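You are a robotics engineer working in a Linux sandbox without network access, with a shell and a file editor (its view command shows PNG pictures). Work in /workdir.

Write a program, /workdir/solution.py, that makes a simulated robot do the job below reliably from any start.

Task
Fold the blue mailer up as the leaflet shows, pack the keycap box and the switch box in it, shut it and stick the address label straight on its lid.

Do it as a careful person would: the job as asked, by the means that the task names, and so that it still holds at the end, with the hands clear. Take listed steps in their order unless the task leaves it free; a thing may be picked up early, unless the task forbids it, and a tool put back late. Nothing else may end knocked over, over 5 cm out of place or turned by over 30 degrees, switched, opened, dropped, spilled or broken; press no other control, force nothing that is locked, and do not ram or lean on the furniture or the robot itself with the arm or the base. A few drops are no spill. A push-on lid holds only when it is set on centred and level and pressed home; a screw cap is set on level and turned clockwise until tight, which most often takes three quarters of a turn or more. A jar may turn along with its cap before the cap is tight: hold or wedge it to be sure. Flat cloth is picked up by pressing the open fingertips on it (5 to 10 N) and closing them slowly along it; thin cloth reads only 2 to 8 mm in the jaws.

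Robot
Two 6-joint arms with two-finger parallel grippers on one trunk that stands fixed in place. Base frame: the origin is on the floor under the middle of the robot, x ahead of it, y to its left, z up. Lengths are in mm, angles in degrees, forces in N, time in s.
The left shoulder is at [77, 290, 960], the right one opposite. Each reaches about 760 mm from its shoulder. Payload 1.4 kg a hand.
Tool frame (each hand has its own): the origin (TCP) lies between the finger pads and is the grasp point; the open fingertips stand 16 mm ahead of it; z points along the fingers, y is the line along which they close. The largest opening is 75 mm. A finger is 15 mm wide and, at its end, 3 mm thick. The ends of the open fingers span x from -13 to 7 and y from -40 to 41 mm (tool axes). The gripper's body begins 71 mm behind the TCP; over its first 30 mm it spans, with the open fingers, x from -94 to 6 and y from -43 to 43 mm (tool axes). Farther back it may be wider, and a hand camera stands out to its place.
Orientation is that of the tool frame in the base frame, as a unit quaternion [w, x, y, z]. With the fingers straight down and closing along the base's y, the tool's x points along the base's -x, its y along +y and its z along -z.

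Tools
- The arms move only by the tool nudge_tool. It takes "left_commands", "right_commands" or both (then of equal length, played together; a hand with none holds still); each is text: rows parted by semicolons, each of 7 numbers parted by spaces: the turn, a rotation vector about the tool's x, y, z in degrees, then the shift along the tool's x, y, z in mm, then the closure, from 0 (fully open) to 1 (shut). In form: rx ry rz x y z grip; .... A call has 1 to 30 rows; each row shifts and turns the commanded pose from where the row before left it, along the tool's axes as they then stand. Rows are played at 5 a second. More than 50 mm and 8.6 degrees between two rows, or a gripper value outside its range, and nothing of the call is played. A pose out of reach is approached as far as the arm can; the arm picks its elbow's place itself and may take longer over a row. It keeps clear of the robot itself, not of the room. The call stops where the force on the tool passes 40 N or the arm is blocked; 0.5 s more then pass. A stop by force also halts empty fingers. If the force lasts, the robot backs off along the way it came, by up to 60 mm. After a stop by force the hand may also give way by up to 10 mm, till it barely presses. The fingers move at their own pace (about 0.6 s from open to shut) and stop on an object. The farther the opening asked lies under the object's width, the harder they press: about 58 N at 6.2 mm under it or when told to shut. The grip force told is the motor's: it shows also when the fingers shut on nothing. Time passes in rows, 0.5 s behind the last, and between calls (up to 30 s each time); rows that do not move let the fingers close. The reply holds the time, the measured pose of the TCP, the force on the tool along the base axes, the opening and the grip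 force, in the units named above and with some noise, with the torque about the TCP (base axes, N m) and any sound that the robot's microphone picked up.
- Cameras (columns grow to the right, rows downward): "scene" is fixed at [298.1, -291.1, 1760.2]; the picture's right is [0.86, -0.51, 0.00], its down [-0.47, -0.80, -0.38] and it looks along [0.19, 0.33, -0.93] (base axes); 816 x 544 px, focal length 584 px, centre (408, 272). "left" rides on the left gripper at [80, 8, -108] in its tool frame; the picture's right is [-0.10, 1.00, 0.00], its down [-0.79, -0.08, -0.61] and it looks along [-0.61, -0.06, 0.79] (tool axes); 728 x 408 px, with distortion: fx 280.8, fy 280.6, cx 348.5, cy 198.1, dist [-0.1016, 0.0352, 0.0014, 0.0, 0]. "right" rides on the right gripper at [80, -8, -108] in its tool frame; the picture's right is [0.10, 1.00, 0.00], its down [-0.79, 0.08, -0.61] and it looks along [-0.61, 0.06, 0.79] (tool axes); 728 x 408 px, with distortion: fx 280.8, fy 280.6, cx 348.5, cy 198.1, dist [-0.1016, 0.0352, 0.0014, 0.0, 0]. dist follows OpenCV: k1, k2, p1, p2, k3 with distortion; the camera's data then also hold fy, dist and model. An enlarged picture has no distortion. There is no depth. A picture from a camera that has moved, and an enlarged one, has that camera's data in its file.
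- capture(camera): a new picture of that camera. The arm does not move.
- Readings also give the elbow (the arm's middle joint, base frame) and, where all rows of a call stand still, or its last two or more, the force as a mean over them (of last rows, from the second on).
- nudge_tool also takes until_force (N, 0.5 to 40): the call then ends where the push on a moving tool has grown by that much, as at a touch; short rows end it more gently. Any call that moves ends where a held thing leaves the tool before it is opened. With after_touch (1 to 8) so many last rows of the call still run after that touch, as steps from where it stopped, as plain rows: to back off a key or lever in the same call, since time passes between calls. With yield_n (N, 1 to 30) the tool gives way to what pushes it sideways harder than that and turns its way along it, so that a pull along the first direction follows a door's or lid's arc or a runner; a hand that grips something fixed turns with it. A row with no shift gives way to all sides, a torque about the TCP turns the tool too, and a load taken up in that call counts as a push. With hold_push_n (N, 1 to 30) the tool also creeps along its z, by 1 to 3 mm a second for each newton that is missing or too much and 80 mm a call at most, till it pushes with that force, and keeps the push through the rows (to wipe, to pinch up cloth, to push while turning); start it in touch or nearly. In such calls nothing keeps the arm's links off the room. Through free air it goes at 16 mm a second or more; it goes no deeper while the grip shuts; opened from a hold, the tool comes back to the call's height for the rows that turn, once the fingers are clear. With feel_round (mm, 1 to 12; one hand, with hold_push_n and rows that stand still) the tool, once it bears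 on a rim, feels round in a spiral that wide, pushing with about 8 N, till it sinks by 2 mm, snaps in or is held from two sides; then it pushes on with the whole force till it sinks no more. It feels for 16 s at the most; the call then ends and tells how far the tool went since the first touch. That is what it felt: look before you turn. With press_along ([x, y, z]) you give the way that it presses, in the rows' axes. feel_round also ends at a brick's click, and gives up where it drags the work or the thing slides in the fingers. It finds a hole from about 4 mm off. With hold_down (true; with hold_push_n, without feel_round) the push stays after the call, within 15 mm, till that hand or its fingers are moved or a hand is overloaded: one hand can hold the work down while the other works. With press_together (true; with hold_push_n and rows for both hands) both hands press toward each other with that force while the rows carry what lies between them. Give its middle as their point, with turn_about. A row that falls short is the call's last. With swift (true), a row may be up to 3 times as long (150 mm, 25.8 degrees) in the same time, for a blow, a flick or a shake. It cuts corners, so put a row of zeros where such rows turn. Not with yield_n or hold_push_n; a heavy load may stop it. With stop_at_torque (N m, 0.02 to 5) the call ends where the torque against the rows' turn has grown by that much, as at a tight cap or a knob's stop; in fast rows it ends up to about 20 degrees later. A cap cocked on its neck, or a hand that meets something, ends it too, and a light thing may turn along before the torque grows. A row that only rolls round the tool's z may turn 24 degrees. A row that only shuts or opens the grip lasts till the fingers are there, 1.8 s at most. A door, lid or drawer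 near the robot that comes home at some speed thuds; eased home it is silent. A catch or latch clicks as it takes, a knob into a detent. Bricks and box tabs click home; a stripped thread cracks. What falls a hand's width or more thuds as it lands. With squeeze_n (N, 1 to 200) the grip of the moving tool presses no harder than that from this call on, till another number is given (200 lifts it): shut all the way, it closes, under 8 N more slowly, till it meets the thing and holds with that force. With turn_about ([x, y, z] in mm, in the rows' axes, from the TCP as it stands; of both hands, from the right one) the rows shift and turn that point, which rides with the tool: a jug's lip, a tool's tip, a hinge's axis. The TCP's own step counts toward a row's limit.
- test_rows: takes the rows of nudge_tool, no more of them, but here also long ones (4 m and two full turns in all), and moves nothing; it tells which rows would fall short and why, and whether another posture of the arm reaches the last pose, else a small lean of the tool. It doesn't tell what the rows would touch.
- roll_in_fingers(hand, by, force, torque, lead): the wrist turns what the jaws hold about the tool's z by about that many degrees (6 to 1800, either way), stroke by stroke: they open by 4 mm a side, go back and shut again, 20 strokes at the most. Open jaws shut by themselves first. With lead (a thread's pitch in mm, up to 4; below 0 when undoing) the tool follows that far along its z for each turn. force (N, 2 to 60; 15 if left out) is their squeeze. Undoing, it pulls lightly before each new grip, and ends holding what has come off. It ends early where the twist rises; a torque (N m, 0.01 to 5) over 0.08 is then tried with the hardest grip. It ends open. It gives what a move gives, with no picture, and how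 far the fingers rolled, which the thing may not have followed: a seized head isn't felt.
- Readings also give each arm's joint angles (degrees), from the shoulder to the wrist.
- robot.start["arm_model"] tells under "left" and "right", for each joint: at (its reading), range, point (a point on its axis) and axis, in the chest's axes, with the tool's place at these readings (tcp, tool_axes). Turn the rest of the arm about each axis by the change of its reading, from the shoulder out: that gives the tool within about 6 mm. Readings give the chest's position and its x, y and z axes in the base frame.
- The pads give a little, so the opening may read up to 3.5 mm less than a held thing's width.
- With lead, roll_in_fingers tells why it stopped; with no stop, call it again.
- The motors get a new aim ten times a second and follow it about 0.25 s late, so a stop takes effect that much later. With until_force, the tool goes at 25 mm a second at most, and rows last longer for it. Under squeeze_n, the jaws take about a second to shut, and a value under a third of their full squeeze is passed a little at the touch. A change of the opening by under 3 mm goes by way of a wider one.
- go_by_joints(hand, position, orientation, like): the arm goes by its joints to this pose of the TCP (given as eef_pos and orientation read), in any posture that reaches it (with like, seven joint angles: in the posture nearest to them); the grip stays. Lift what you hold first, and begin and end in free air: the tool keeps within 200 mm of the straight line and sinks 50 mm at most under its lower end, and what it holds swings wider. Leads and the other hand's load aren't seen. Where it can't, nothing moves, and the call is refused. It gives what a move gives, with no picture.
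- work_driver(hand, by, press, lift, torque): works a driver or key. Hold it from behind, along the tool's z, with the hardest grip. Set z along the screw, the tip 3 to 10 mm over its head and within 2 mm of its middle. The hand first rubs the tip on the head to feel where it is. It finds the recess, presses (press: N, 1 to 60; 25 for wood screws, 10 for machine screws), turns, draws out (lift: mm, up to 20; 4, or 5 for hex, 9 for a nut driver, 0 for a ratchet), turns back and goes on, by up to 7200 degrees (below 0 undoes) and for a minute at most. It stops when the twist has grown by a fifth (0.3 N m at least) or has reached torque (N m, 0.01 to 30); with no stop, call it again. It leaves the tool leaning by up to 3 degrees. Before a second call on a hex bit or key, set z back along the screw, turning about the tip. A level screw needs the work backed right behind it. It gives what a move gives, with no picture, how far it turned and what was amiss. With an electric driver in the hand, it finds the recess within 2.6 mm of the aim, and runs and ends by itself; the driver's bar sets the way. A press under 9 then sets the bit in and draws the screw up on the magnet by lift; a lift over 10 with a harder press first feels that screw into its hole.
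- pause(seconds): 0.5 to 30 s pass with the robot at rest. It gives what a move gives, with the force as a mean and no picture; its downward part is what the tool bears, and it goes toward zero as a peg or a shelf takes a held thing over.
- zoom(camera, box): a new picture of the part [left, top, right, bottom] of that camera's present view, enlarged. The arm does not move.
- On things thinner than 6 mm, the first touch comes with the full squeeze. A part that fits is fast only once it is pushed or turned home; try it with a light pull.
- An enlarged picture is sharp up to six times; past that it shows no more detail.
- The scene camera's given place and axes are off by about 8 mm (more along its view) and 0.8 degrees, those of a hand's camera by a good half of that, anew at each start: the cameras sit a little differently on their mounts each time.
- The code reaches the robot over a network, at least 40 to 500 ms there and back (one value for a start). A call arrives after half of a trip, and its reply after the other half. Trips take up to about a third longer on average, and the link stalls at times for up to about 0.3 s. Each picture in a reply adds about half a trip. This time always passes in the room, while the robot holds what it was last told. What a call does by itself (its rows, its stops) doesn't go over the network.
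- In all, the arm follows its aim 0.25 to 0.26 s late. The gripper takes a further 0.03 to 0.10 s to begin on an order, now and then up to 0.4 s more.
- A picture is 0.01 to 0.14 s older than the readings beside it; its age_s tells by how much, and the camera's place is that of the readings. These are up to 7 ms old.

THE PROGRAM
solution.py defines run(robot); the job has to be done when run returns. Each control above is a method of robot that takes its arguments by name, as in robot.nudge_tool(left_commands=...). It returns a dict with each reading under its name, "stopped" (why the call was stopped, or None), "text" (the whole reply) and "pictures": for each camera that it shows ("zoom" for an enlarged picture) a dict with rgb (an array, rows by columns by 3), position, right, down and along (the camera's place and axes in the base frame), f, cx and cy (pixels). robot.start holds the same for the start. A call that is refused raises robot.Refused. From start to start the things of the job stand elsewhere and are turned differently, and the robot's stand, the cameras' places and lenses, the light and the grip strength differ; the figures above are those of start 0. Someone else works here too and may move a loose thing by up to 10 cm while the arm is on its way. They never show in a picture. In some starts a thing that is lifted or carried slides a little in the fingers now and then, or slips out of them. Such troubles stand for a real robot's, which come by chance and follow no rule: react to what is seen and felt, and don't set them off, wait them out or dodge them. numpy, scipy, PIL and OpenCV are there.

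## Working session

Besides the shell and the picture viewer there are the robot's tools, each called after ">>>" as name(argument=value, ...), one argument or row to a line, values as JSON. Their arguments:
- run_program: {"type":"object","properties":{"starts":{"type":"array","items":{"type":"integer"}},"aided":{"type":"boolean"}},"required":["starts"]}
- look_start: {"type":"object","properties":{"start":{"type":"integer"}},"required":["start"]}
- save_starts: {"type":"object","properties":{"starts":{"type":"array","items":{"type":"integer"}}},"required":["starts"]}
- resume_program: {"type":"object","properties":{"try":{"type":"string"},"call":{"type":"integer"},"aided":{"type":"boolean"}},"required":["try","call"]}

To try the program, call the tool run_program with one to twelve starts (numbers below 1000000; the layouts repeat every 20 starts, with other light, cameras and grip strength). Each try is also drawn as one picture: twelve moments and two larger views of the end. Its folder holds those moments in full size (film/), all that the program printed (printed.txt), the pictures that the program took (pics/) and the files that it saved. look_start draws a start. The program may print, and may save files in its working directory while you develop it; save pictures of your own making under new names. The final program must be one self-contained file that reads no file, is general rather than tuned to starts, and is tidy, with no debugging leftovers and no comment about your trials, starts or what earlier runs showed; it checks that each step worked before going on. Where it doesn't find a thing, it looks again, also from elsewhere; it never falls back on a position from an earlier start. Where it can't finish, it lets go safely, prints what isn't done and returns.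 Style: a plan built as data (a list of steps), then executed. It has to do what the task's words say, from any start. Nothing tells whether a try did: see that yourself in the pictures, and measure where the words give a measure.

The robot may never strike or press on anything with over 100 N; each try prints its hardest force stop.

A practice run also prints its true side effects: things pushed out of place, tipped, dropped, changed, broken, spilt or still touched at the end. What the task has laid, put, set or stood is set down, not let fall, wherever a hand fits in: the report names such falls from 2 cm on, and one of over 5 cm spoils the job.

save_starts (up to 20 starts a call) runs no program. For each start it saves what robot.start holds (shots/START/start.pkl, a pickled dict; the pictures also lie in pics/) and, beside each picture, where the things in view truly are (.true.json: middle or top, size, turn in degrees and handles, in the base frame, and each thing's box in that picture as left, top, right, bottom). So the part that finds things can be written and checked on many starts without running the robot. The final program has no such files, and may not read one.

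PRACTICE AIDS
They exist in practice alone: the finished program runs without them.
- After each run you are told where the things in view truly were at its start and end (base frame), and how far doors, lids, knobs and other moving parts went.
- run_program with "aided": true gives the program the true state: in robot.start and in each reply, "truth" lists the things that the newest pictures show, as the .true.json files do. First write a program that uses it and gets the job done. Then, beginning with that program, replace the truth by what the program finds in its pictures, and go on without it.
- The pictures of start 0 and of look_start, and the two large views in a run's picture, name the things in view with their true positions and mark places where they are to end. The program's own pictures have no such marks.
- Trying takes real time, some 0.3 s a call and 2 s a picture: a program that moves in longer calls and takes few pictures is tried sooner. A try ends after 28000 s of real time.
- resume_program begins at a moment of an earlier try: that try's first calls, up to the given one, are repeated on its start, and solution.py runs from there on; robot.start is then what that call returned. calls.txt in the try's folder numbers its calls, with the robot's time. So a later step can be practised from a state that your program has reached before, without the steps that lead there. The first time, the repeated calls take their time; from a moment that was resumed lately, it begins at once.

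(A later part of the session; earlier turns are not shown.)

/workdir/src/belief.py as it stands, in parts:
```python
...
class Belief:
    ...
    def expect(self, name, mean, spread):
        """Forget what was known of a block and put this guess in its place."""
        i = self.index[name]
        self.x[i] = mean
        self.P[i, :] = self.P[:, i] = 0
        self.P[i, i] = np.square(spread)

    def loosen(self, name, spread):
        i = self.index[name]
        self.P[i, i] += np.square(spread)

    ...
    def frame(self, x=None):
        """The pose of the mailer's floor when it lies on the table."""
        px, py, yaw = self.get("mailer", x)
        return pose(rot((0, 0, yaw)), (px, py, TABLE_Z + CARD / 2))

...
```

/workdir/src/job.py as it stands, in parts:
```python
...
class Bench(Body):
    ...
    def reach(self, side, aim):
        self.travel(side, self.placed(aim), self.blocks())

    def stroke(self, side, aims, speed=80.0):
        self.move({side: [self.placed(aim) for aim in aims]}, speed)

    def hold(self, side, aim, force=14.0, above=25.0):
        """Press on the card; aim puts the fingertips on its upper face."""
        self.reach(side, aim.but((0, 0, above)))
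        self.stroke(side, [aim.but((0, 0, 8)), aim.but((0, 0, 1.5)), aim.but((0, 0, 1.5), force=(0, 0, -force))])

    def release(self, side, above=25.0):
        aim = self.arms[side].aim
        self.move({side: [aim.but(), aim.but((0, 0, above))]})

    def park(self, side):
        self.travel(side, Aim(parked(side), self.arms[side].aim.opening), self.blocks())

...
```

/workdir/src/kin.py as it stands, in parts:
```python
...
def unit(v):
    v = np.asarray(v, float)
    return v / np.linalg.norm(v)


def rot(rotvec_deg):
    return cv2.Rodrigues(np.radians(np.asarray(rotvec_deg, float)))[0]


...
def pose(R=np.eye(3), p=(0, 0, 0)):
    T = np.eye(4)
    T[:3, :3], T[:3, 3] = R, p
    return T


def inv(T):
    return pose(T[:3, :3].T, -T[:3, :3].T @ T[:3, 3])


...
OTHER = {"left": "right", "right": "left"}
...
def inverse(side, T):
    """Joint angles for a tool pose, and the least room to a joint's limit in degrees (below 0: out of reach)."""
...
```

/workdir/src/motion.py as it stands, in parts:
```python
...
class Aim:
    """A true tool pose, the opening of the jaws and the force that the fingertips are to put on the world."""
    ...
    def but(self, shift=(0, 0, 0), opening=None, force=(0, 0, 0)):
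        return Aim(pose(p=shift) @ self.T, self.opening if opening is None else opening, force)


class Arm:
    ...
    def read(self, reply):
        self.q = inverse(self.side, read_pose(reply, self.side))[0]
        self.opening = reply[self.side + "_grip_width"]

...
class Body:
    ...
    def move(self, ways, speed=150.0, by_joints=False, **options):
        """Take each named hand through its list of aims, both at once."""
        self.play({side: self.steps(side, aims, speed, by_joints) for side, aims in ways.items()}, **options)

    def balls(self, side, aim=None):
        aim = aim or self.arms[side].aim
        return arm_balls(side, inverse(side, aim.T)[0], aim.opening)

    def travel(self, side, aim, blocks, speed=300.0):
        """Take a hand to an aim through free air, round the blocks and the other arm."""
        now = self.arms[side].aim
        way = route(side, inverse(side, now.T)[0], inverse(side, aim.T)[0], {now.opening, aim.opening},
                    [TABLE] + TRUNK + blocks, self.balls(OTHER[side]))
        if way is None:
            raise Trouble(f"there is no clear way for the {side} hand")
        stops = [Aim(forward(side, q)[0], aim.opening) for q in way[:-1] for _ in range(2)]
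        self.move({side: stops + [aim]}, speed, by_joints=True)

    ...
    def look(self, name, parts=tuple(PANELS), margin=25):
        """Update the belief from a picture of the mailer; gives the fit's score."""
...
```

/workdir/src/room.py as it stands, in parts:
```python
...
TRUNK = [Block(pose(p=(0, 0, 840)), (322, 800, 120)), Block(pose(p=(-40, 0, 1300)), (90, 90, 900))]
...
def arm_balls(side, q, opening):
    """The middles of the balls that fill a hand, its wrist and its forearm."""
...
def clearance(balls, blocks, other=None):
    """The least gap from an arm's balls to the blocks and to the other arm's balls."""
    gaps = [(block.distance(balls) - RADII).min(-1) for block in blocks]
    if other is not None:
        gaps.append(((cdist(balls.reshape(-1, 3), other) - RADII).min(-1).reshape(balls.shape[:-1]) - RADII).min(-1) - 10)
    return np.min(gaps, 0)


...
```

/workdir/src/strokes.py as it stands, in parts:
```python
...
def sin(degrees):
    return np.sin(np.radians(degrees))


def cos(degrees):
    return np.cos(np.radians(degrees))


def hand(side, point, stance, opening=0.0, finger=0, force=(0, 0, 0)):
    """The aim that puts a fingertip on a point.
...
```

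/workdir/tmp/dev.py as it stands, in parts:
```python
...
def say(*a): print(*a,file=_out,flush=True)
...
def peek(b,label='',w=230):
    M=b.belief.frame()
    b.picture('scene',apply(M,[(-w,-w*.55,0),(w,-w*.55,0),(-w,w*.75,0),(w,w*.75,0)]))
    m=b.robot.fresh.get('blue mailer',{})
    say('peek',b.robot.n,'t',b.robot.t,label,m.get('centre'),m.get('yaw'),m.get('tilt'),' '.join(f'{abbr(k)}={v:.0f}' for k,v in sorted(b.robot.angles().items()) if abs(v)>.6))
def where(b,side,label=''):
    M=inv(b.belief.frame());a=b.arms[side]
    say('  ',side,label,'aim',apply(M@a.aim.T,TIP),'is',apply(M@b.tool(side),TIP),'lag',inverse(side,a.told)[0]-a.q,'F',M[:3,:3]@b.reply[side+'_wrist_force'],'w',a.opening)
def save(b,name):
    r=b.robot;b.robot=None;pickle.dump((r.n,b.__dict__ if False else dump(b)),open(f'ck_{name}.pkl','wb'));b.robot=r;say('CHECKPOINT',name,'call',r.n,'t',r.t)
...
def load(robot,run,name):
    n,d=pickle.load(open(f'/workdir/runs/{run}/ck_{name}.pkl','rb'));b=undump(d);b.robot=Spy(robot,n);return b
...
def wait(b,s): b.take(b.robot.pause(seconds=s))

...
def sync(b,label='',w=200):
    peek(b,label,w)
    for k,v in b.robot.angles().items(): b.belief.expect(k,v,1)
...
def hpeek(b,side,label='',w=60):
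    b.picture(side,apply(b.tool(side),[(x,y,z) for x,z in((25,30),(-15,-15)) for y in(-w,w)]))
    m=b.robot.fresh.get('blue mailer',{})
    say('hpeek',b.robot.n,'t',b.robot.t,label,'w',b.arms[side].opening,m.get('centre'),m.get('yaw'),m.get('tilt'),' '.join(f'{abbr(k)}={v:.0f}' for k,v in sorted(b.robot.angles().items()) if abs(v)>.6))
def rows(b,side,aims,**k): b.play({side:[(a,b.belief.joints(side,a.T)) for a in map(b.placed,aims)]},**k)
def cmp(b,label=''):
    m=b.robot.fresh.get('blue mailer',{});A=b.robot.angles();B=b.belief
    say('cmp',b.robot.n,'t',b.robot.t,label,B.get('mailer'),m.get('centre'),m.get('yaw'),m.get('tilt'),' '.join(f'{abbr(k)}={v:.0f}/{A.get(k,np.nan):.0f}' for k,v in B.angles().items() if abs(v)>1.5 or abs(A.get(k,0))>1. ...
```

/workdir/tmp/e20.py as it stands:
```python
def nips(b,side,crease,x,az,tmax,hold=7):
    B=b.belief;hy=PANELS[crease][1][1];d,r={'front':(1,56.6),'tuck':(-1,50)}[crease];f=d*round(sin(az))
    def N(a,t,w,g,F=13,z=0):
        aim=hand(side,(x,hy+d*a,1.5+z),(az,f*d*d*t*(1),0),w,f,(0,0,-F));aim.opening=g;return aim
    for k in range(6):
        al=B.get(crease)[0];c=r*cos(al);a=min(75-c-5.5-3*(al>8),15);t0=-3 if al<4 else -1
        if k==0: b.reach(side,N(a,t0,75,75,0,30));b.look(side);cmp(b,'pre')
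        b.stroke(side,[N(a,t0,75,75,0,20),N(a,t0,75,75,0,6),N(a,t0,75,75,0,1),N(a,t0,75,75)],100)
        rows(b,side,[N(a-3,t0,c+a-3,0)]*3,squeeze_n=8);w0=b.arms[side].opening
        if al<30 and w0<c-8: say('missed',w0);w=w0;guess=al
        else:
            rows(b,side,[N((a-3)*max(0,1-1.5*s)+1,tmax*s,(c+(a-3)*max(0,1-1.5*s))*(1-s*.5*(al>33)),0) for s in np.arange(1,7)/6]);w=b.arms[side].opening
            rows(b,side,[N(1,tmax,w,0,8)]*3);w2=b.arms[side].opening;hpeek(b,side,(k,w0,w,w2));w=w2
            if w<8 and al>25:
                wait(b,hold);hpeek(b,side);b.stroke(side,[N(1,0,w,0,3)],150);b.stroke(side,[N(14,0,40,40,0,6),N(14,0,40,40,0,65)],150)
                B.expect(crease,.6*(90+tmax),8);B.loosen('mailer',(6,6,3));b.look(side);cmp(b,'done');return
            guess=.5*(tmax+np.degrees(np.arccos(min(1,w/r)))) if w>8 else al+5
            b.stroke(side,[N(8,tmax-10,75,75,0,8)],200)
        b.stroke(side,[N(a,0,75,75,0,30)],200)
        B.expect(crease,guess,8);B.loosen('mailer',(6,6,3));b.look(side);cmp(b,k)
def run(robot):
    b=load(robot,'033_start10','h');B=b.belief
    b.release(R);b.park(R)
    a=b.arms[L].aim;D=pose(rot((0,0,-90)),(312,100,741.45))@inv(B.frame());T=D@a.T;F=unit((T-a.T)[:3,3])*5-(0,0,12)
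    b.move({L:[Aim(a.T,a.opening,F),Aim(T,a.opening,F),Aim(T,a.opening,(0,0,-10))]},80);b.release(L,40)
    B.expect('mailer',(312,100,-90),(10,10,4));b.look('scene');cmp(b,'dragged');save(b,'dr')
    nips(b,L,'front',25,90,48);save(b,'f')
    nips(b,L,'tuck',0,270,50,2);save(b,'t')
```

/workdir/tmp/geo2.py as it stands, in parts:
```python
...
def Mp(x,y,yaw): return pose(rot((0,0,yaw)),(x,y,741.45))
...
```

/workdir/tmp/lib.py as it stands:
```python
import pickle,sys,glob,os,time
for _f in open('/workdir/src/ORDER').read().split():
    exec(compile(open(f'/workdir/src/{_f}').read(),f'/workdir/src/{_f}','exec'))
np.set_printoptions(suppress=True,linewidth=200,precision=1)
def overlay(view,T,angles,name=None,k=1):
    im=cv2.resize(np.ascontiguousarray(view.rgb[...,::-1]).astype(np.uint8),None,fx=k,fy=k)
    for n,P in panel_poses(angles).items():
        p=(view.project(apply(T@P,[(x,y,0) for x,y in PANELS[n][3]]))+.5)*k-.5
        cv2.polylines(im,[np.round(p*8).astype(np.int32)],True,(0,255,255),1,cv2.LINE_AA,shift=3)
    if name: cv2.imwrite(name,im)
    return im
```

```bash
cd /workdir && ./last 20 5 340
```

```text
runs/041_start10
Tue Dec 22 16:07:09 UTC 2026
cmp 82 t 143.1 dragged [319.7  91.7 -89.2] [316.0, 91.0, 742.0] -89.0 0 
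CHECKPOINT dr call 82 t 143.1
cmp 84 t 145.3 pre [319.6  91.8 -89.2] [316.0, 91.0, 742.0] -89.0 0 
   ! 85 nudge_tool ["left hand out of reach, approached as far as the arm can: row 6 (row 6: the arm would meet the robot's body; short by 6.0 mm and 1.0 degrees)"]
```

View /workdir/tmp/a.png

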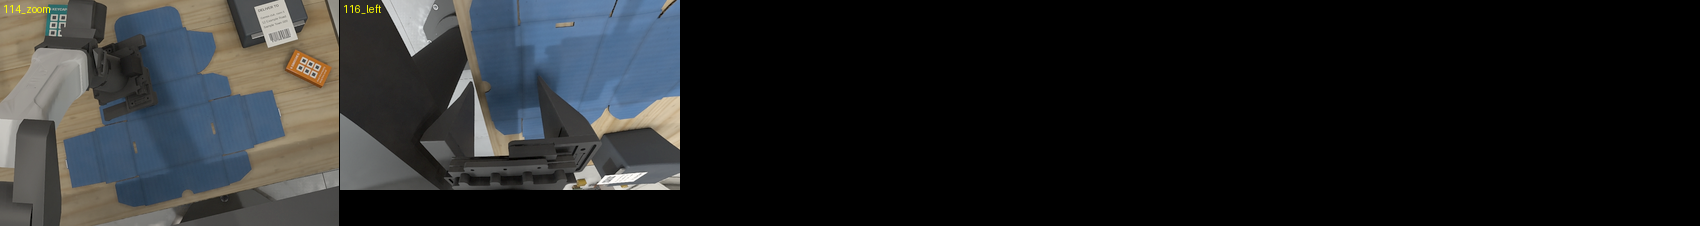

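```bash
cd /workdir && python3 - <<'E'
s=open('tmp/e20.py').read()
s=s[:s.index('def run')]+'''def drag(b,side,to):
    B=b.belief;b.hold(side,hand(side,(10,5,1.5),(90,0,0),70),12,20)
    a=b.arms[side].aim;D=pose(rot((0,0,to[2])),(*to[:2],741.45))@inv(B.frame());T=D@a.T;F=unit((T-a.T)[:3,3])*6.5-(0,0,12)
    b.move({side:[Aim(a.T,a.opening,F),Aim(T,a.opening,F),Aim(T,a.opening,(0,0,-10))]},80);b.release(side,40)
    B.expect('mailer',to,(10,10,4));b.look('scene');cmp(b,'dragged')
'''
open('tmp/p1.py','w').write(s)
open('tmp/e20.py','w').write('''
def run(robot):
    b=load(robot,'041_start10','dr');B=b.belief
    nips(b,L,'tuck',0,270,50,2);save(b,'t')
    drag(b,L,(350,95,-90));save(b,'d2')
    nips(b,L,'front',25,90,42);save(b,'f')
''')
E
./mk tmp/p1.py tmp/e20.py
```

```text
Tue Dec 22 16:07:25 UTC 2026
```

>>> resume_program(
  try="041_start10",
  call=82,
  aided=true,
)

```text
start 10: the program crashed; ended at 169 s after 13 calls; force stops 0; side effects: none; picture: runs/042_start10/film.png
truly, at the start (base frame, mm): blue mailer middle [302.0, 50.0, 741.0], turned -88.0 degrees; keycap box middle [575.0, 260.0, 748.0], turned -105.0 degrees; blue mailer inside top [306.0, 50.0, 743.0], turned -88.0 degrees; switch box middle [386.0, -183.0, 748.0], turned -41.0 degrees; address label middle [466.0, -133.0, 815.0], turned -86.0 degrees; blue mailer left back ear middle [377.0, 151.0, 741.0], turned to 0.0 degrees (shut 90.0, open 0.0); blue mailer left wall top middle [298.0, 191.0, 741.0], turned to -0.0 degrees (shut 90.0, open 0.0); blue mailer left outer wall middle [299.0, 159.0, 741.0], turned to -0.0 degrees (shut 90.0, open 0.0); blue mailer left inner wall middle [297.0, 222.0, 741.0], turned to -0.0 degrees (shut 90.0, open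 0.0); blue mailer right inner wall middle [307.0, -121.0, 741.0], turned to -0.0 degrees (shut 90.0, open 0.0); blue mailer right wall top middle [306.0, -90.0, 741.0], turned to -0.0 degrees (shut 90.0, open 0.0); label feeder middle [509.0, -130.0, 777.0], turned -86.0 degrees; blue mailer left lid wing middle [456.0, 145.0, 741.0], turned to 0.0 degrees (shut 90.0, open 0.0); blue mailer right outer wall middle [305.0, -59.0, 741.0], turned to -0.0 degrees (shut 90.0, open 0.0); blue mailer right back ear middle [383.0, -46.0, 741.0], turned to 0.0 degrees (shut 90.0, open 0.0); blue mailer left front ear middle [222.0, 147.0, 741.0], turned to -0.0 degrees (shut 90.0, open 0.0)
truly, at the end (base frame, mm): blue mailer middle [320.0, 91.0, 742.0], turned -89.0 degrees; keycap box middle [575.0, 260.0, 748.0], turned -105.0 degrees; blue mailer inside top [324.0, 91.0, 743.0], turned -89.0 degrees; switch box middle [386.0, -183.0, 748.0], turned -41.0 degrees; address label middle [466.0, -133.0, 815.0], turned -86.0 degrees; blue mailer tuck flap middle [547.0, 96.0, 753.0], turned to 26.9 degrees (shut 90.0, open 0.0); blue mailer lid middle [477.0, 95.0, 742.0], turned to -0.0 degrees (shut 90.0, open 0.0); blue mailer left lid wing middle [475.0, 184.0, 742.0], turned to 0.4 degrees (shut 90.0, open 0.0); blue mailer right lid wing middle [479.0, 5.0, 742.0], turned to 0.4 degrees (shut 90.0, open 0.0); blue mailer back wall middle [399.0, 93.0, 742.0], turned to -0.0 degrees (shut 90.0, open 0.0); blue mailer left back ear middle [396.0, 192.0, 742.0], turned to 0.3 degrees (shut 90.0, open 0.0); blue mailer right back ear middle [400.0, -6.0, 742.0], turned to 0.4 degrees (shut 90.0, open 0.0); blue mailer left outer wall middle [318.0, 200.0, 742.0], turned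 to 0.2 degrees (shut 90.0, open 0.0); blue mailer right outer wall middle [322.0, -18.0, 742.0], turned to 0.0 degrees (shut 90.0, open 0.0); label feeder middle [509.0, -130.0, 777.0], turned -86.0 degrees; blue mailer left wall top middle [317.0, 232.0, 742.0], turned to 0.0 degrees (shut 90.0, open 0.0)
truly, parts that move: blue mailer left back ear turns from 90 (shut) to 0 (open) degrees: 0 at the start, 0 to 0.3 on the way, 0.3 at the end; blue mailer left wall top turns from 90 (shut) to 0 (open) degrees: -0 at the start, -0 to -0 on the way, 0 at the end; blue mailer left outer wall turns from 90 (shut) to 0 (open) degrees: -0 at the start, -0 to 0.2 on the way, 0.2 at the end; blue mailer left inner wall turns from 90 (shut) to 0 (open) degrees: -0 at the start, -0 to -0 on the way, 0 at the end; blue mailer right inner wall turns from 90 (shut) to 0 (open) degrees: -0 at the start, -0 to -0 on the way, -0 at the end; blue mailer right wall top turns from 90 (shut) to 0 (open) degrees: -0 at the start, -0.1 to -0 on the way, -0 at the end; blue mailer left lid wing turns from 90 (shut) to 0 (open) degrees: 0 at the start, 0 to 0.4 on the way, 0.4 at the end; blue mailer right outer wall turns from 90 (shut) to 0 (open) degrees: -0 at the start, -0 to 0.3 on the way, 0 at the end
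Traceback (most recent call last):
  File "solution.py", line 973, in run
    nips(b,L,'tuck',0,270,50,2);save(b,'t')
    ~~~~^^^^^^^^^^^^^^^^^^^^^^^
  File "solution.py", line 956, in nips
    rows(b,side,[N((a-3)*max(0,1-1.5*s)+1,tmax*s,(c+(a-3)*max(0,1-1.5*s))*(1-s*.5*(al>33)),0) for s in np.arange(1,7)/6]);w=b.arms[side].opening
    ~~~~^^^^^^^^^^^^^^^^^^^^^^^^^^^^^^^^^^^^^^^^^^^^^^^^^^^^^^^^^^^^^^^^^^^^^^^^^^^^^^^^^^^^^^^^^^^^^^^^^^^^^^^^^^^^^^^^^
  File "solution.py", line 940, in rows
    def rows(b,side,aims,**k): b.play({side:[(a,b.belief.joints(side,a.T)) for a in map(b.placed,aims)]},**k)
                               ~~~~~~^^^^^^^^^^^^^^^^^^^^^^^^^^^^^^^^^^^^^^^^^^^^^^^^^^^^^^^^^^^^^^^^^^^^^^^^
  File "solution.py", line 683, in play
    raise Trouble(f"the arm was stopped ({reply['stopped'] or 'out of reach'})")
<run_path>.Trouble: the arm was stopped (stopped in row 6 (left hand): the arm was blocked (hand on something outside); the commanded pose is now the measured one)
```

```bash
cd /workdir && ./last 20 5 340
```

```text
runs/042_start10
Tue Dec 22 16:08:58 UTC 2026
cmp 84 t 147.2 pre [320.   91.6 -89.2] [316.0, 91.0, 742.0] -89.0 0 
hpeek 89 t 155.6 (0, 60.4, 32.6, 0.2) w 0.2 [320.0, 91.0, 742.0] -89.0 0 tuck=6
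cmp 92 t 160.3 0 [324.   93.2 -88.9] [318.0, 91.0, 742.0] -89.0 0 tuck=5/6
   ! 95 nudge_tool ['stopped in row 6 (left hand): the arm was blocked (hand on something outside); the commanded pose is now the measured one']
```

```bash
cd /workdir && python3 - <<'E'
s=open('tmp/p1.py').read()
s=s.replace("*(1-s*.5*(al>33)),0) for s in np.arange(1,7)/6]","*(1-s*.5*(al>33)),0,min(13,17-11*s)) for s in np.arange(1,7)/6]").replace("N(1,tmax,w,0,8)","N(1,tmax,w,0,5)")
open('tmp/p1.py','w').write(s)
E
./mk tmp/p1.py tmp/e20.py
```

```text
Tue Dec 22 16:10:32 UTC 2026
```

>>> resume_program(
  try="041_start10",
  call=82,
  aided=true,
)

```text
start 10: the program ran to its end; ended at 314 s after 101 calls; force stops 0; side effects: none; picture: runs/043_start10/film.png
truly, at the start (base frame, mm): blue mailer middle [302.0, 50.0, 741.0], turned -88.0 degrees; keycap box middle [575.0, 260.0, 748.0], turned -105.0 degrees; blue mailer inside top [306.0, 50.0, 743.0], turned -88.0 degrees; switch box middle [386.0, -183.0, 748.0], turned -41.0 degrees; address label middle [466.0, -133.0, 815.0], turned -86.0 degrees; blue mailer left back ear middle [377.0, 151.0, 741.0], turned to 0.0 degrees (shut 90.0, open 0.0); blue mailer left wall top middle [298.0, 191.0, 741.0], turned to -0.0 degrees (shut 90.0, open 0.0); blue mailer left outer wall middle [299.0, 159.0, 741.0], turned to -0.0 degrees (shut 90.0, open 0.0); blue mailer left inner wall middle [297.0, 222.0, 741.0], turned to -0.0 degrees (shut 90.0, open 0.0); blue mailer right inner wall middle [307.0, -121.0, 741.0], turned to -0.0 degrees (shut 90.0, open 0.0); blue mailer right wall top middle [306.0, -90.0, 741.0], turned to -0.0 degrees (shut 90.0, open 0.0); label feeder middle [509.0, -130.0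, 777.0], turned -86.0 degrees; blue mailer left lid wing middle [456.0, 145.0, 741.0], turned to 0.0 degrees (shut 90.0, open 0.0); blue mailer right outer wall middle [305.0, -59.0, 741.0], turned to -0.0 degrees (shut 90.0, open 0.0); blue mailer right back ear middle [383.0, -46.0, 741.0], turned to 0.0 degrees (shut 90.0, open 0.0); blue mailer left front ear middle [222.0, 147.0, 741.0], turned to -0.0 degrees (shut 90.0, open 0.0)
truly, at the end (base frame, mm): blue mailer middle [354.0, 88.0, 742.0], turned -91.0 degrees; keycap box middle [575.0, 260.0, 748.0], turned -105.0 degrees; blue mailer inside top [358.0, 88.0, 743.0], turned -91.0 degrees; switch box middle [386.0, -183.0, 748.0], turned -41.0 degrees; address label middle [466.0, -133.0, 815.0], turned -86.0 degrees; blue mailer front wall middle [296.0, 90.0, 769.0], turned to 75.2 degrees (shut 90.0, open 0.0); blue mailer left front ear middle [299.0, 188.0, 768.0], turned to 0.2 degrees (shut 90.0, open 0.0); blue mailer left outer wall middle [357.0, 197.0, 742.0], turned to 0.3 degrees (shut 90.0, open 0.0); blue mailer right front ear middle [295.0, -9.0, 768.0], turned to 0.4 degrees (shut 90.0, open 0.0); blue mailer left wall top middle [357.0, 229.0, 742.0], turned to -0.0 degrees (shut 90.0, open 0.0); blue mailer back wall middle [433.0, 86.0, 741.0], turned to 0.2 degrees (shut 90.0, open 0.0); blue mailer right outer wall middle [352.0, -21.0, 742.0], turned to 0.1 degrees (shut 90.0, open 0.0); blue mailer left back ear middle [434.0, 185.0, 742.0], turned to 0.6 degrees (shut 90.0, open 0.0); blue mailer left inner wall middle [358.0, 260.0, 742.0], turned to -0.0 degrees (shut 90.0, open 0.0); blue mailer right wall top middle [351.0, -53.0, 742.0], turned to -0.1 degrees (shut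 90.0, open 0.0); blue mailer right back ear middle [429.0, -12.0, 742.0], turned to 0.5 degrees (shut 90.0, open 0.0)
truly, parts that move: blue mailer left back ear turns from 90 (shut) to 0 (open) degrees: 0 at the start, 0 to 0.6 on the way, 0.6 at the end; blue mailer left wall top turns from 90 (shut) to 0 (open) degrees: -0 at the start, -0 to -0 on the way, -0 at the end; blue mailer left outer wall turns from 90 (shut) to 0 (open) degrees: -0 at the start, -0 to 0.6 on the way, 0.3 at the end; blue mailer left inner wall turns from 90 (shut) to 0 (open) degrees: -0 at the start, -0 to -0 on the way, -0 at the end; blue mailer right inner wall turns from 90 (shut) to 0 (open) degrees: -0 at the start, -0 to -0 on the way, -0 at the end; blue mailer right wall top turns from 90 (shut) to 0 (open) degrees: -0 at the start, -0.1 to -0 on the way, -0.1 at the end; blue mailer left lid wing turns from 90 (shut) to 0 (open) degrees: 0 at the start, 0 to 0.8 on the way, 0.8 at the end; blue mailer right outer wall turns from 90 (shut) to 0 (open) degrees: -0 at the start, -0 to 0.5 on the way, 0.1 at the end
```

```bash
cd /workdir && ./last 20 5 340
```

```text
runs/043_start10
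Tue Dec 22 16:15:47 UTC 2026
cmp 84 t 147.5 pre [319.9  91.6 -89.2] [316.0, 91.0, 742.0] -89.0 0 
hpeek 89 t 156.3 (0, 60.3, 34.7, 0.1) w 0.1 [320.0, 90.0, 742.0] -89.0 0 tuck=5
cmp 92 t 160.8 0 [324.5  92.1 -89.1] [318.0, 90.0, 742.0] -89.0 0 tuck=4/5
hpeek 97 t 169.6 (1, 68.2, 49.6, 16.4) w 16.4 [325.0, 88.0, 741.0] -89.0 0 tuck=16
cmp 100 t 174.4 1 [329.8  90.5 -89.2] [324.0, 88.0, 742.0] -89.0 0 tuck=60/16
hpeek 105 t 182.4 (2, 62.1, 46.4, 46.1) w 46.1 [321.0, 85.0, 742.0] -89.0 0 RW=1 tuck=56
cmp 108 t 187.3 2 [326.   87.  -88.7] [320.0, 84.0, 742.0] -89.0 0 tuck=28/28
hpeek 113 t 195.6 (3, 60.7, 42.2, 37.1) w 37.1 [322.0, 82.0, 742.0] -89.0 0 RW=1 tuck=78
cmp 116 t 200.2 3 [323.8  83.9 -88.3] [318.0, 81.0, 742.0] -88.0 0 tuck=45/41
hpeek 121 t 209.2 (4, 50.5, 10.6, 2.8) w 2.8 [325.0, 81.0, 742.0] -89.0 0 LW=1 RW=1 tuck=139
hpeek 123 t 212.5  w 2.8 [325.0, 81.0, 742.0] -89.0 0 LW=1 RW=1 tuck=139
cmp 126 t 218.1 done [331.   83.4 -88.3] [325.0, 81.0, 742.0] -89.0 0 tuck=86/81
CHECKPOINT t call 126 t 218.1
cmp 131 t 228.4 dragged [343.8  90.4 -89.5] [339.0, 89.0, 742.0] -89.0 0 tuck=85/nan
CHECKPOINT d2 call 131 t 228.4
cmp 133 t 231.0 pre [343.8  90.5 -89.5] [339.0, 89.0, 742.0] -89.0 0 tuck=85/nan
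hpeek 138 t 239.3 (0, 63.8, 41.3, 15.8) w 15.8 [337.0, 88.0, 742.0] -89.0 0 front=8
cmp 141 t 243.4 0 [345.8  91.9 -89.7] [342.0, 91.0, 742.0] -90.0 0 front=58/8 tuck=85/nan
hpeek 146 t 251.8 (1, 67.5, 40.9, 15.2) w 15.2 [344.0, 90.0, 742.0] -89.0 0 front=15
cmp 149 t 255.8 1 [345.3  86.9 -87.2] [346.0, 92.0, 742.0] -90.0 0 front=45/14 tuck=85/nan
hpeek 154 t 264.3 (2, 62.5, 50.3, 50.3) w 50.3 [350.0, 91.0, 741.0] -90.0 0 front=48
cmp 157 t 268.6 2 [351.7  89.1 -88.7] [350.0, 91.0, 742.0] -90.0 0 front=33/21 tuck=85/nan
hpeek 162 t 276.6 (3, 60.3, 51.2, 51.1) w 51.1 [355.0, 90.0, 741.0] -90.0 0 front=58
cmp 165 t 280.6 3 [358.5  92.3 -90.1] [354.0, 91.0, 742.0] -90.0 0 front=29/29 tuck=85/nan
hpeek 170 t 288.3 (4, 56.6, 43.8, 43.5) w 43.5 [357.0, 89.0, 741.0] -90.0 0 front=77
cmp 173 t 292.3 4 [362.6  92.1 -90.5] [358.0, 90.0, 742.0] -90.0 0 front=40/40 tuck=85/nan
hpeek 178 t 300.6 (5, 58.8, 21.1, 2.4) w 2.4 [354.0, 88.0, 741.0] -91.0 0 front=128
hpeek 180 t 309.0  w 3.1 [354.0, 88.0, 741.0] -91.0 0 front=128
cmp 183 t 313.6 done [358.1  90.5 -91.4] [354.0, 88.0, 742.0] -91.0 0 front=78/75 tuck=85/nan
CHECKPOINT f call 183 t 313.6
```

```bash
cd /workdir && cat >> tmp/geo2.py <<'E'
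def mg(side,a,M,o=None):
    q,m=inverse(side,M@a.T);ob=None if o is None else arm_balls(OTHER[side],inverse(OTHER[side],M@o.T)[0],o.opening)
    return int(m),int(clearance(arm_balls(side,q,a.opening),TRUNK,ob))
E
cat > tmp/g1.py <<'E'
exec(open('/workdir/tmp/geo2.py').read())
for M,n in((Mp(350,90,-90),'350,90'),(Mp(350,40,-90),'350,40')):
 for st in((90,0,30),(90,-5,38),(70,0,38)):
  H=hand(R,(55,0,1.5),st)
  for x,ln in((35,20),(35,30),(15,30)):
    o=[mg(R,H,M)[0]]
    for th,t in((0,12),(45,12),(70,12),(90,12),(115,30),(140,50)):
        o.append(mg(L,hand(L,(x,50.5+160*cos(th),160*sin(th)+5),(90,-t,ln)),M,H if th<100 and t<50 else None))
    print(n,st,x,ln,o)
E
python3 tmp/g1.py
```

```text
350,90 (90, 0, 30) 35 20 [67, (46, 77), (44, 29), (43, 13), (45, 12), (34, 99), (7, -7)]
350,90 (90, 0, 30) 35 30 [67, (44, 91), (45, 43), (48, 27), (50, 28), (29, 99), (0, -8)]
350,90 (90, 0, 30) 15 30 [67, (46, 84), (48, 29), (49, 13), (51, 14), (30, 99), (2, -8)]
350,90 (90, -5, 38) 35 20 [57, (46, 100), (44, 61), (43, 42), (45, 33), (34, 99), (7, -7)]
350,90 (90, -5, 38) 35 30 [57, (44, 107), (45, 75), (48, 58), (50, 50), (29, 99), (0, -8)]
350,90 (90, -5, 38) 15 30 [57, (46, 100), (48, 61), (49, 42), (51, 33), (30, 99), (2, -8)]
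350,90 (70, 0, 38) 35 20 [54, (46, 92), (44, 68), (43, 42), (45, 28), (34, 99), (7, -7)]
350,90 (70, 0, 38) 35 30 [54, (44, 100), (45, 81), (48, 60), (50, 45), (29, 99), (0, -8)]
350,90 (70, 0, 38) 15 30 [54, (46, 92), (48, 68), (49, 45), (51, 28), (30, 99), (2, -8)]
350,40 (90, 0, 30) 35 20 [60, (40, 80), (42, 29), (42, 14), (45, 16), (41, 99), (17, -7)]
350,40 (90, 0, 30) 35 30 [60, (47, 91), (50, 43), (50, 30), (53, 33), (34, 99), (8, -8)]
350,40 (90, 0, 30) 15 30 [60, (45, 86), (50, 29), (50, 14), (53, 18), (37, 99), (12, -8)]
350,40 (90, -5, 38) 35 20 [49, (40, 100), (42, 60), (42, 45), (45, 37), (41, 99), (17, -7)]
350,40 (90, -5, 38) 35 30 [49, (47, 107), (50, 75), (50, 60), (53, 55), (34, 99), (8, -8)]
350,40 (90, -5, 38) 15 30 [49, (45, 100), (50, 60), (50, 44), (53, 38), (37, 99), (12, -8)]
350,40 (70, 0, 38) 35 20 [46, (40, 92), (42, 67), (42, 44), (45, 31), (41, 99), (17, -7)]
350,40 (70, 0, 38) 35 30 [46, (47, 100), (50, 81), (50, 61), (53, 49), (34, 99), (8, -8)]
350,40 (70, 0, 38) 15 30 [46, (45, 92), (50, 67), (50, 46), (53, 31), (37, 99), (12, -8)]
```

```bash
cd /workdir && cat > tmp/e21.py <<'E'

def run(robot):
    b=load(robot,'043_start10','f');B=b.belief
    b.hold(R,hand(R,(55,0,1.5),(90,-5,36)),12,60)
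    G=lambda y,z,t,w=0,F=(0,0,0):hand(L,(30,y,z),(90,-t,20),w,0,F)
    b.reach(L,G(218,75,8,45));b.stroke(L,[G(215,11,8,45)],100)
    rows(b,L,[G(213,10,8,25),G(208,8,8,0),G(205,8,8,0),G(205,8,8,0)],squeeze_n=40);hpeek(b,L,'pinched')
    A=lambda th,t,P=2,r=157:G(50.5+154.2*cos(th)-8*sin(t),154.2*sin(th)+8*cos(t),t,0,(0,P*cos(th)-sin(th),P*sin(th)+cos(th)))
    b.stroke(L,[A(th,10) for th in(10,25,45)],100);peek(b,45)
    b.stroke(L,[A(th,12) for th in(60,75,92)],100);sync(b,92)
    b.stroke(L,[A(92,12,0).but()]);b.release(R,60);b.park(R);sync(b,'free');save(b,'up')
    a=b.arms[L].aim;b.move({L:[a.but((0,0,12)),a.but((32,0,12)),a.but((32,0,0))]},80);B.x[B.index['mailer'][0]]+=32;peek(b,'moved')
    b.stroke(L,[A(th,th-88,-2) for th in(105,120)],100);peek(b,120)
    b.stroke(L,[A(th,th-88,-2) for th in(130,140)],100);peek(b,140);where(b,L);wait(b,5);peek(b)
    b.stroke(L,[A(th,th-88,0).but() for th in(120,100,84)],150);a=A(84,-4,0).but(opening=30);b.stroke(L,[a,G(70,225,8,30)],150)
    sync(b);B.loosen('mailer',(8,8,3));say(b.look('scene'));cmp(b);b.park(L);sync(b);save(b,'b')
E
./mk tmp/p1.py tmp/e21.py
```

```text
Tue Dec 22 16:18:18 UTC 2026
```

>>> resume_program(
  try="043_start10",
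  call=183,
  aided=true,
)

```text
start 10: the program crashed; ended at 317 s after 1 calls; force stops 0; side effects: none; picture: runs/044_start10/film.png
truly, at the start (base frame, mm): blue mailer middle [302.0, 50.0, 741.0], turned -88.0 degrees; keycap box middle [575.0, 260.0, 748.0], turned -105.0 degrees; blue mailer inside top [306.0, 50.0, 743.0], turned -88.0 degrees; switch box middle [386.0, -183.0, 748.0], turned -41.0 degrees; address label middle [466.0, -133.0, 815.0], turned -86.0 degrees; blue mailer left back ear middle [377.0, 151.0, 741.0], turned to 0.0 degrees (shut 90.0, open 0.0); blue mailer left wall top middle [298.0, 191.0, 741.0], turned to -0.0 degrees (shut 90.0, open 0.0); blue mailer left outer wall middle [299.0, 159.0, 741.0], turned to -0.0 degrees (shut 90.0, open 0.0); blue mailer left inner wall middle [297.0, 222.0, 741.0], turned to -0.0 degrees (shut 90.0, open 0.0); blue mailer right inner wall middle [307.0, -121.0, 741.0], turned to -0.0 degrees (shut 90.0, open 0.0); blue mailer right wall top middle [306.0, -90.0, 741.0], turned to -0.0 degrees (shut 90.0, open 0.0); label feeder middle [509.0, -130.0, 777.0], turned -86.0 degrees; blue mailer left lid wing middle [456.0, 145.0, 741.0], turned to 0.0 degrees (shut 90.0, open 0.0); blue mailer right outer wall middle [305.0, -59.0, 741.0], turned to -0.0 degrees (shut 90.0, open 0.0); blue mailer right back ear middle [383.0, -46.0, 741.0], turned to 0.0 degrees (shut 90.0, open 0.0); blue mailer left front ear middle [222.0, 147.0, 741.0], turned to -0.0 degrees (shut 90.0, open 0.0)
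truly, at the end (base frame, mm): blue mailer middle [354.0, 88.0, 742.0], turned -91.0 degrees; keycap box middle [575.0, 260.0, 748.0], turned -105.0 degrees; blue mailer inside top [358.0, 88.0, 743.0], turned -91.0 degrees; address label middle [466.0, -133.0, 815.0], turned -86.0 degrees; blue mailer front wall middle [296.0, 90.0, 769.0], turned to 75.2 degrees (shut 90.0, open 0.0); blue mailer right outer wall middle [352.0, -21.0, 742.0], turned to 0.1 degrees (shut 90.0, open 0.0); blue mailer left front ear middle [299.0, 188.0, 768.0], turned to 0.2 degrees (shut 90.0, open 0.0); blue mailer right wall top middle [351.0, -53.0, 742.0], turned to -0.1 degrees (shut 90.0, open 0.0); blue mailer right back ear middle [429.0, -12.0, 742.0], turned to 0.5 degrees (shut 90.0, open 0.0); blue mailer right front ear middle [295.0, -9.0, 768.0], turned to 0.4 degrees (shut 90.0, open 0.0); blue mailer right inner wall middle [350.0, -84.0, 742.0], turned to -0.0 degrees (shut 90.0, open 0.0); blue mailer left outer wall middle [357.0, 197.0, 742.0], turned to 0.3 degrees (shut 90.0, open 0.0); blue mailer back wall middle [433.0, 86.0, 741.0], turned to 0.2 degrees (shut 90.0, open 0.0); blue mailer left wall top middle [357.0, 229.0, 742.0], turned to -0.0 degrees (shut 90.0, open 0.0); blue mailer right lid wing middle [509.0, -5.0, 742.0], turned to 1.0 degrees (shut 90.0, open 0.0); blue mailer left inner wall middle [358.0, 260.0, 742.0], turned to -0.0 degrees (shut 90.0, open 0.0)
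truly, parts that move: blue mailer left back ear turns from 90 (shut) to 0 (open) degrees: 0 at the start, 0 to 0.6 on the way, 0.6 at the end; blue mailer left wall top turns from 90 (shut) to 0 (open) degrees: -0 at the start, -0 to -0 on the way, -0 at the end; blue mailer left outer wall turns from 90 (shut) to 0 (open) degrees: -0 at the start, -0 to 0.6 on the way, 0.3 at the end; blue mailer left inner wall turns from 90 (shut) to 0 (open) degrees: -0 at the start, -0 to -0 on the way, -0 at the end; blue mailer right inner wall turns from 90 (shut) to 0 (open) degrees: -0 at the start, -0 to -0 on the way, -0 at the end; blue mailer right wall top turns from 90 (shut) to 0 (open) degrees: -0 at the start, -0.1 to -0 on the way, -0.1 at the end; blue mailer left lid wing turns from 90 (shut) to 0 (open) degrees: 0 at the start, 0 to 0.8 on the way, 0.8 at the end; blue mailer right outer wall turns from 90 (shut) to 0 (open) degrees: -0 at the start, -0 to 0.5 on the way, 0.1 at the end
Traceback (most recent call last):
  File "solution.py", line 973, in run
    b.hold(R,hand(R,(55,0,1.5),(90,-5,36)),12,60)
    ~~~~~~^^^^^^^^^^^^^^^^^^^^^^^^^^^^^^^^^^^^^^^
  File "solution.py", line 830, in hold
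    self.reach(side, aim.but((0, 0, above)))
    ~~~~~~~~~~^^^^^^^^^^^^^^^^^^^^^^^^^^^^^^
  File "solution.py", line 823, in reach
    self.travel(side, self.placed(aim), self.blocks())
    ~~~~~~~~~~~^^^^^^^^^^^^^^^^^^^^^^^^^^^^^^^^^^^^^^^
  File "solution.py", line 701, in travel
    self.move({side: stops + [aim]}, speed, by_joints=True)
    ~~~~~~~~~^^^^^^^^^^^^^^^^^^^^^^^^^^^^^^^^^^^^^^^^^^^^^^
  File "solution.py", line 687, in move
    self.play({side: self.steps(side, aims, speed, by_joints) for side, aims in ways.items()}, **options)
    ~~~~~~~~~^^^^^^^^^^^^^^^^^^^^^^^^^^^^^^^^^^^^^^^^^^^^^^^^^^^^^^^^^^^^^^^^^^^^^^^^^^^^^^^^^^^^^^^^^^^^
  File "solution.py", line 683, in play
    raise Trouble(f"the arm was stopped ({reply['stopped'] or 'out of reach'})")
<run_path>.Trouble: the arm was stopped (stopped in row 9 (left hand): the arm was blocked (forearm on the other arm); the commanded pose is now the measured one)
```

```bash
cd /workdir && ./last 12 4 400
```

```text
runs/044_start10
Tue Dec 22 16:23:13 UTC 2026
   ! 184 nudge_tool ['right hand out of reach, approached as far as the arm can: row 9 (row 9: the arm would meet the other arm; short by 27.0 mm and 5.0 degrees)', 'the left forearm leant on something, up to 12 N', 'sto
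```

View /workdir/tmp/a.png

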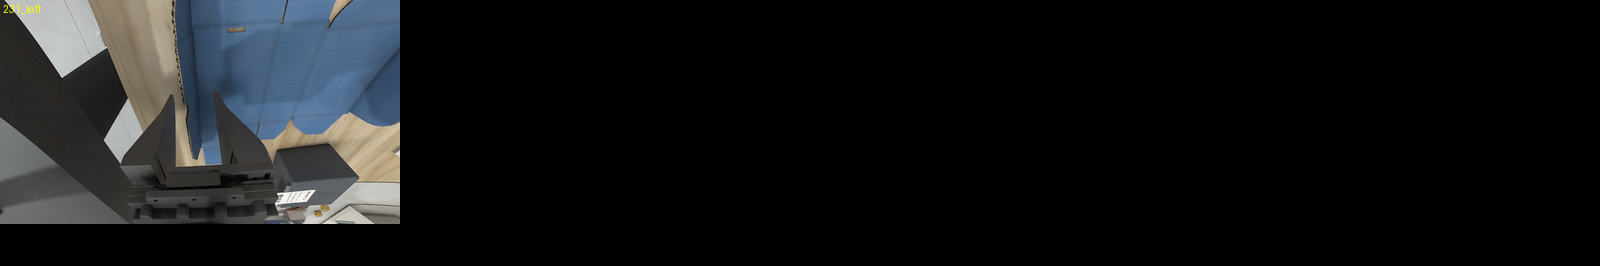

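```bash
cd /workdir && python3 - <<'E'
s=open('src/motion.py').read()
s=s.replace("        if way is None:\n","        if way is None or clearance(self.balls(side, aim), [], self.balls(OTHER[side])) < 0:\n")
open('src/motion.py','w').write(s)
s=open('tmp/e21.py').read()
s=s.replace("    b.hold(R,hand(R,(55,0,1.5),(90,-5,36)),12,60)\n","").replace("b.reach(L,G(218,75,8,45));","b.reach(L,G(218,75,8,45));b.hold(R,hand(R,(55,0,1.5),(90,-5,36)),12,60);")
open('tmp/e21.py','w').write(s)
E
./mk tmp/p1.py tmp/e21.py
```

```text
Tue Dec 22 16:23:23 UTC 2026
```

>>> resume_program(
  try="043_start10",
  call=183,
  aided=true,
)

```text
start 10: the program ran to its end; ended at 366 s after 28 calls; force stops 0; side effects: none; picture: runs/045_start10/film.png
truly, at the start (base frame, mm): blue mailer middle [302.0, 50.0, 741.0], turned -88.0 degrees; keycap box middle [575.0, 260.0, 748.0], turned -105.0 degrees; blue mailer inside top [306.0, 50.0, 743.0], turned -88.0 degrees; switch box middle [386.0, -183.0, 748.0], turned -41.0 degrees; address label middle [466.0, -133.0, 815.0], turned -86.0 degrees; blue mailer left back ear middle [377.0, 151.0, 741.0], turned to 0.0 degrees (shut 90.0, open 0.0); blue mailer left wall top middle [298.0, 191.0, 741.0], turned to -0.0 degrees (shut 90.0, open 0.0); blue mailer left outer wall middle [299.0, 159.0, 741.0], turned to -0.0 degrees (shut 90.0, open 0.0); blue mailer left inner wall middle [297.0, 222.0, 741.0], turned to -0.0 degrees (shut 90.0, open 0.0); blue mailer right inner wall middle [307.0, -121.0, 741.0], turned to -0.0 degrees (shut 90.0, open 0.0); blue mailer right wall top middle [306.0, -90.0, 741.0], turned to -0.0 degrees (shut 90.0, open 0.0); label feeder middle [509.0, -130.0, 777.0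], turned -86.0 degrees; blue mailer left lid wing middle [456.0, 145.0, 741.0], turned to 0.0 degrees (shut 90.0, open 0.0); blue mailer right outer wall middle [305.0, -59.0, 741.0], turned to -0.0 degrees (shut 90.0, open 0.0); blue mailer right back ear middle [383.0, -46.0, 741.0], turned to 0.0 degrees (shut 90.0, open 0.0); blue mailer left front ear middle [222.0, 147.0, 741.0], turned to -0.0 degrees (shut 90.0, open 0.0)
truly, at the end (base frame, mm): blue mailer middle [293.0, 87.0, 741.0], turned -90.0 degrees; keycap box middle [575.0, 260.0, 748.0], turned -105.0 degrees; blue mailer inside top [297.0, 87.0, 743.0], turned -90.0 degrees; switch box middle [386.0, -183.0, 748.0], turned -41.0 degrees; address label middle [466.0, -133.0, 815.0], turned -86.0 degrees; green plug middle [247.0, 488.0, 748.0], turned 90.0 degrees; yellow plug middle [295.0, 488.0, 748.0], turned 90.0 degrees; red plug middle [343.0, 464.0, 748.0], turned 90.0 degrees; blue plug middle [391.0, 464.0, 748.0], turned 90.0 degrees; blue mailer left inner wall middle [292.0, 258.0, 742.0], turned to -0.0 degrees (shut 90.0, open 0.0); blue mailer left wall top middle [292.0, 227.0, 742.0], turned to -0.0 degrees (shut 90.0, open 0.0); blue mailer left front ear middle [234.0, 185.0, 767.0], turned to 0.2 degrees (shut 90.0, open 0.0); processor middle [495.0, -465.0, 757.0], turned -90.0 degrees; blue mailer left outer wall middle [292.0, 196.0, 742.0], turned to 0.3 degrees (shut 90.0, open 0.0); chip heat sink middle [495.0, -395.0, 748.0], turned -90.0 degrees; processor rest middle [495.0, -465.0, 747.0], turned -90.0 degrees
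truly, parts that move: blue mailer left back ear turns from 90 (shut) to 0 (open) degrees: 0 at the start, 0 to 0.6 on the way, 0.5 at the end; blue mailer left wall top turns from 90 (shut) to 0 (open) degrees: -0 at the start, -0 to -0 on the way, -0 at the end; blue mailer left outer wall turns from 90 (shut) to 0 (open) degrees: -0 at the start, -0 to 0.4 on the way, 0.3 at the end; blue mailer left inner wall turns from 90 (shut) to 0 (open) degrees: -0 at the start, -0 to -0 on the way, -0 at the end; blue mailer right inner wall turns from 90 (shut) to 0 (open) degrees: -0 at the start, -0 to -0 on the way, -0 at the end; blue mailer right wall top turns from 90 (shut) to 0 (open) degrees: -0 at the start, -0.1 to -0 on the way, -0.1 at the end; blue mailer left lid wing turns from 90 (shut) to 0 (open) degrees: 0 at the start, 0 to 0.7 on the way, 0.7 at the end; blue mailer right outer wall turns from 90 (shut) to 0 (open) degrees: -0 at the start, -0 to 0.3 on the way, 0.3 at the end
```

```bash
cd /workdir && ./last 12 4 400
```

```text
runs/045_start10
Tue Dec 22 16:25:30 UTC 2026
hpeek 189 t 325.3 pinched w 2.5 [354.0, 88.0, 741.0] -91.0 0 front=75 LW=1 RW=1 tuck=98
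peek 191 t 328.3 45 [354.0, 88.0, 742.0] -91.0 0 back=37 front=75 LW=1 lid=10 RW=1 tuck=53
peek 193 t 331.4 92 [353.0, 89.0, 742.0] -91.0 0 back=85 front=75 LW=1 lid=7 RW=1 tuck=10
peek 197 t 338.5 free [284.0, 90.0, 750.0] -91.0 10 back=52 front=75 LW=1 lid=2 RW=-1 tuck=39
CHECKPOINT up call 197 t 338.5
peek 199 t 340.7 moved [299.0, 89.0, 754.0] -91.0 13 back=45 front=75 LW=1 lid=1 RW=-1 tuck=43
peek 201 t 344.1 120 [230.0, 97.0, 743.0] -91.0 1 back=57 front=71 LW=1 lid=3 RW=-1 tuck=61
peek 203 t 347.5 140 [203.0, 90.0, 741.0] -90.0 0 back=53 front=72 LW=1 lid=6 RW=-1 tuck=89
   left  aim [-30.  -73.9 104. ] is [-31.3 -55.  130.1] lag [ 1.2  1.5  1.5  5.1 -3.4  3.9] F [-0.5  4.7  9.5] w 2.3
peek 205 t 353.9  [203.0, 90.0, 741.0] -90.0 0 back=53 front=73 LW=1 lid=6 RW=-1 tuck=89
peek 208 t 361.0  [293.0, 87.0, 741.0] -90.0 0 back=41 front=74 LW=1 lid=1 RW=-1 tuck=37
{'floor': (0, 0), 'front': (0, 33), 'back': (0, 1), 'lid': (0, 4), 'tuck': (0, 43), 'left front ear': (0, 10), 'left back ear': (4, 16), 'left wing': (0, 26), 'left outer': (0, 7), 'left top': (0, 2), 'left inner': (0, 4
cmp 209 t 361.0  [390.1  90.5 -91.4] [293.0, 87.0, 741.0] -90.0 0 front=74/74 back=41/41 tuck=37/37
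peek 211 t 364.9  [293.0, 87.0, 741.0] -90.0 0 
CHECKPOINT b call 211 t 364.9
```

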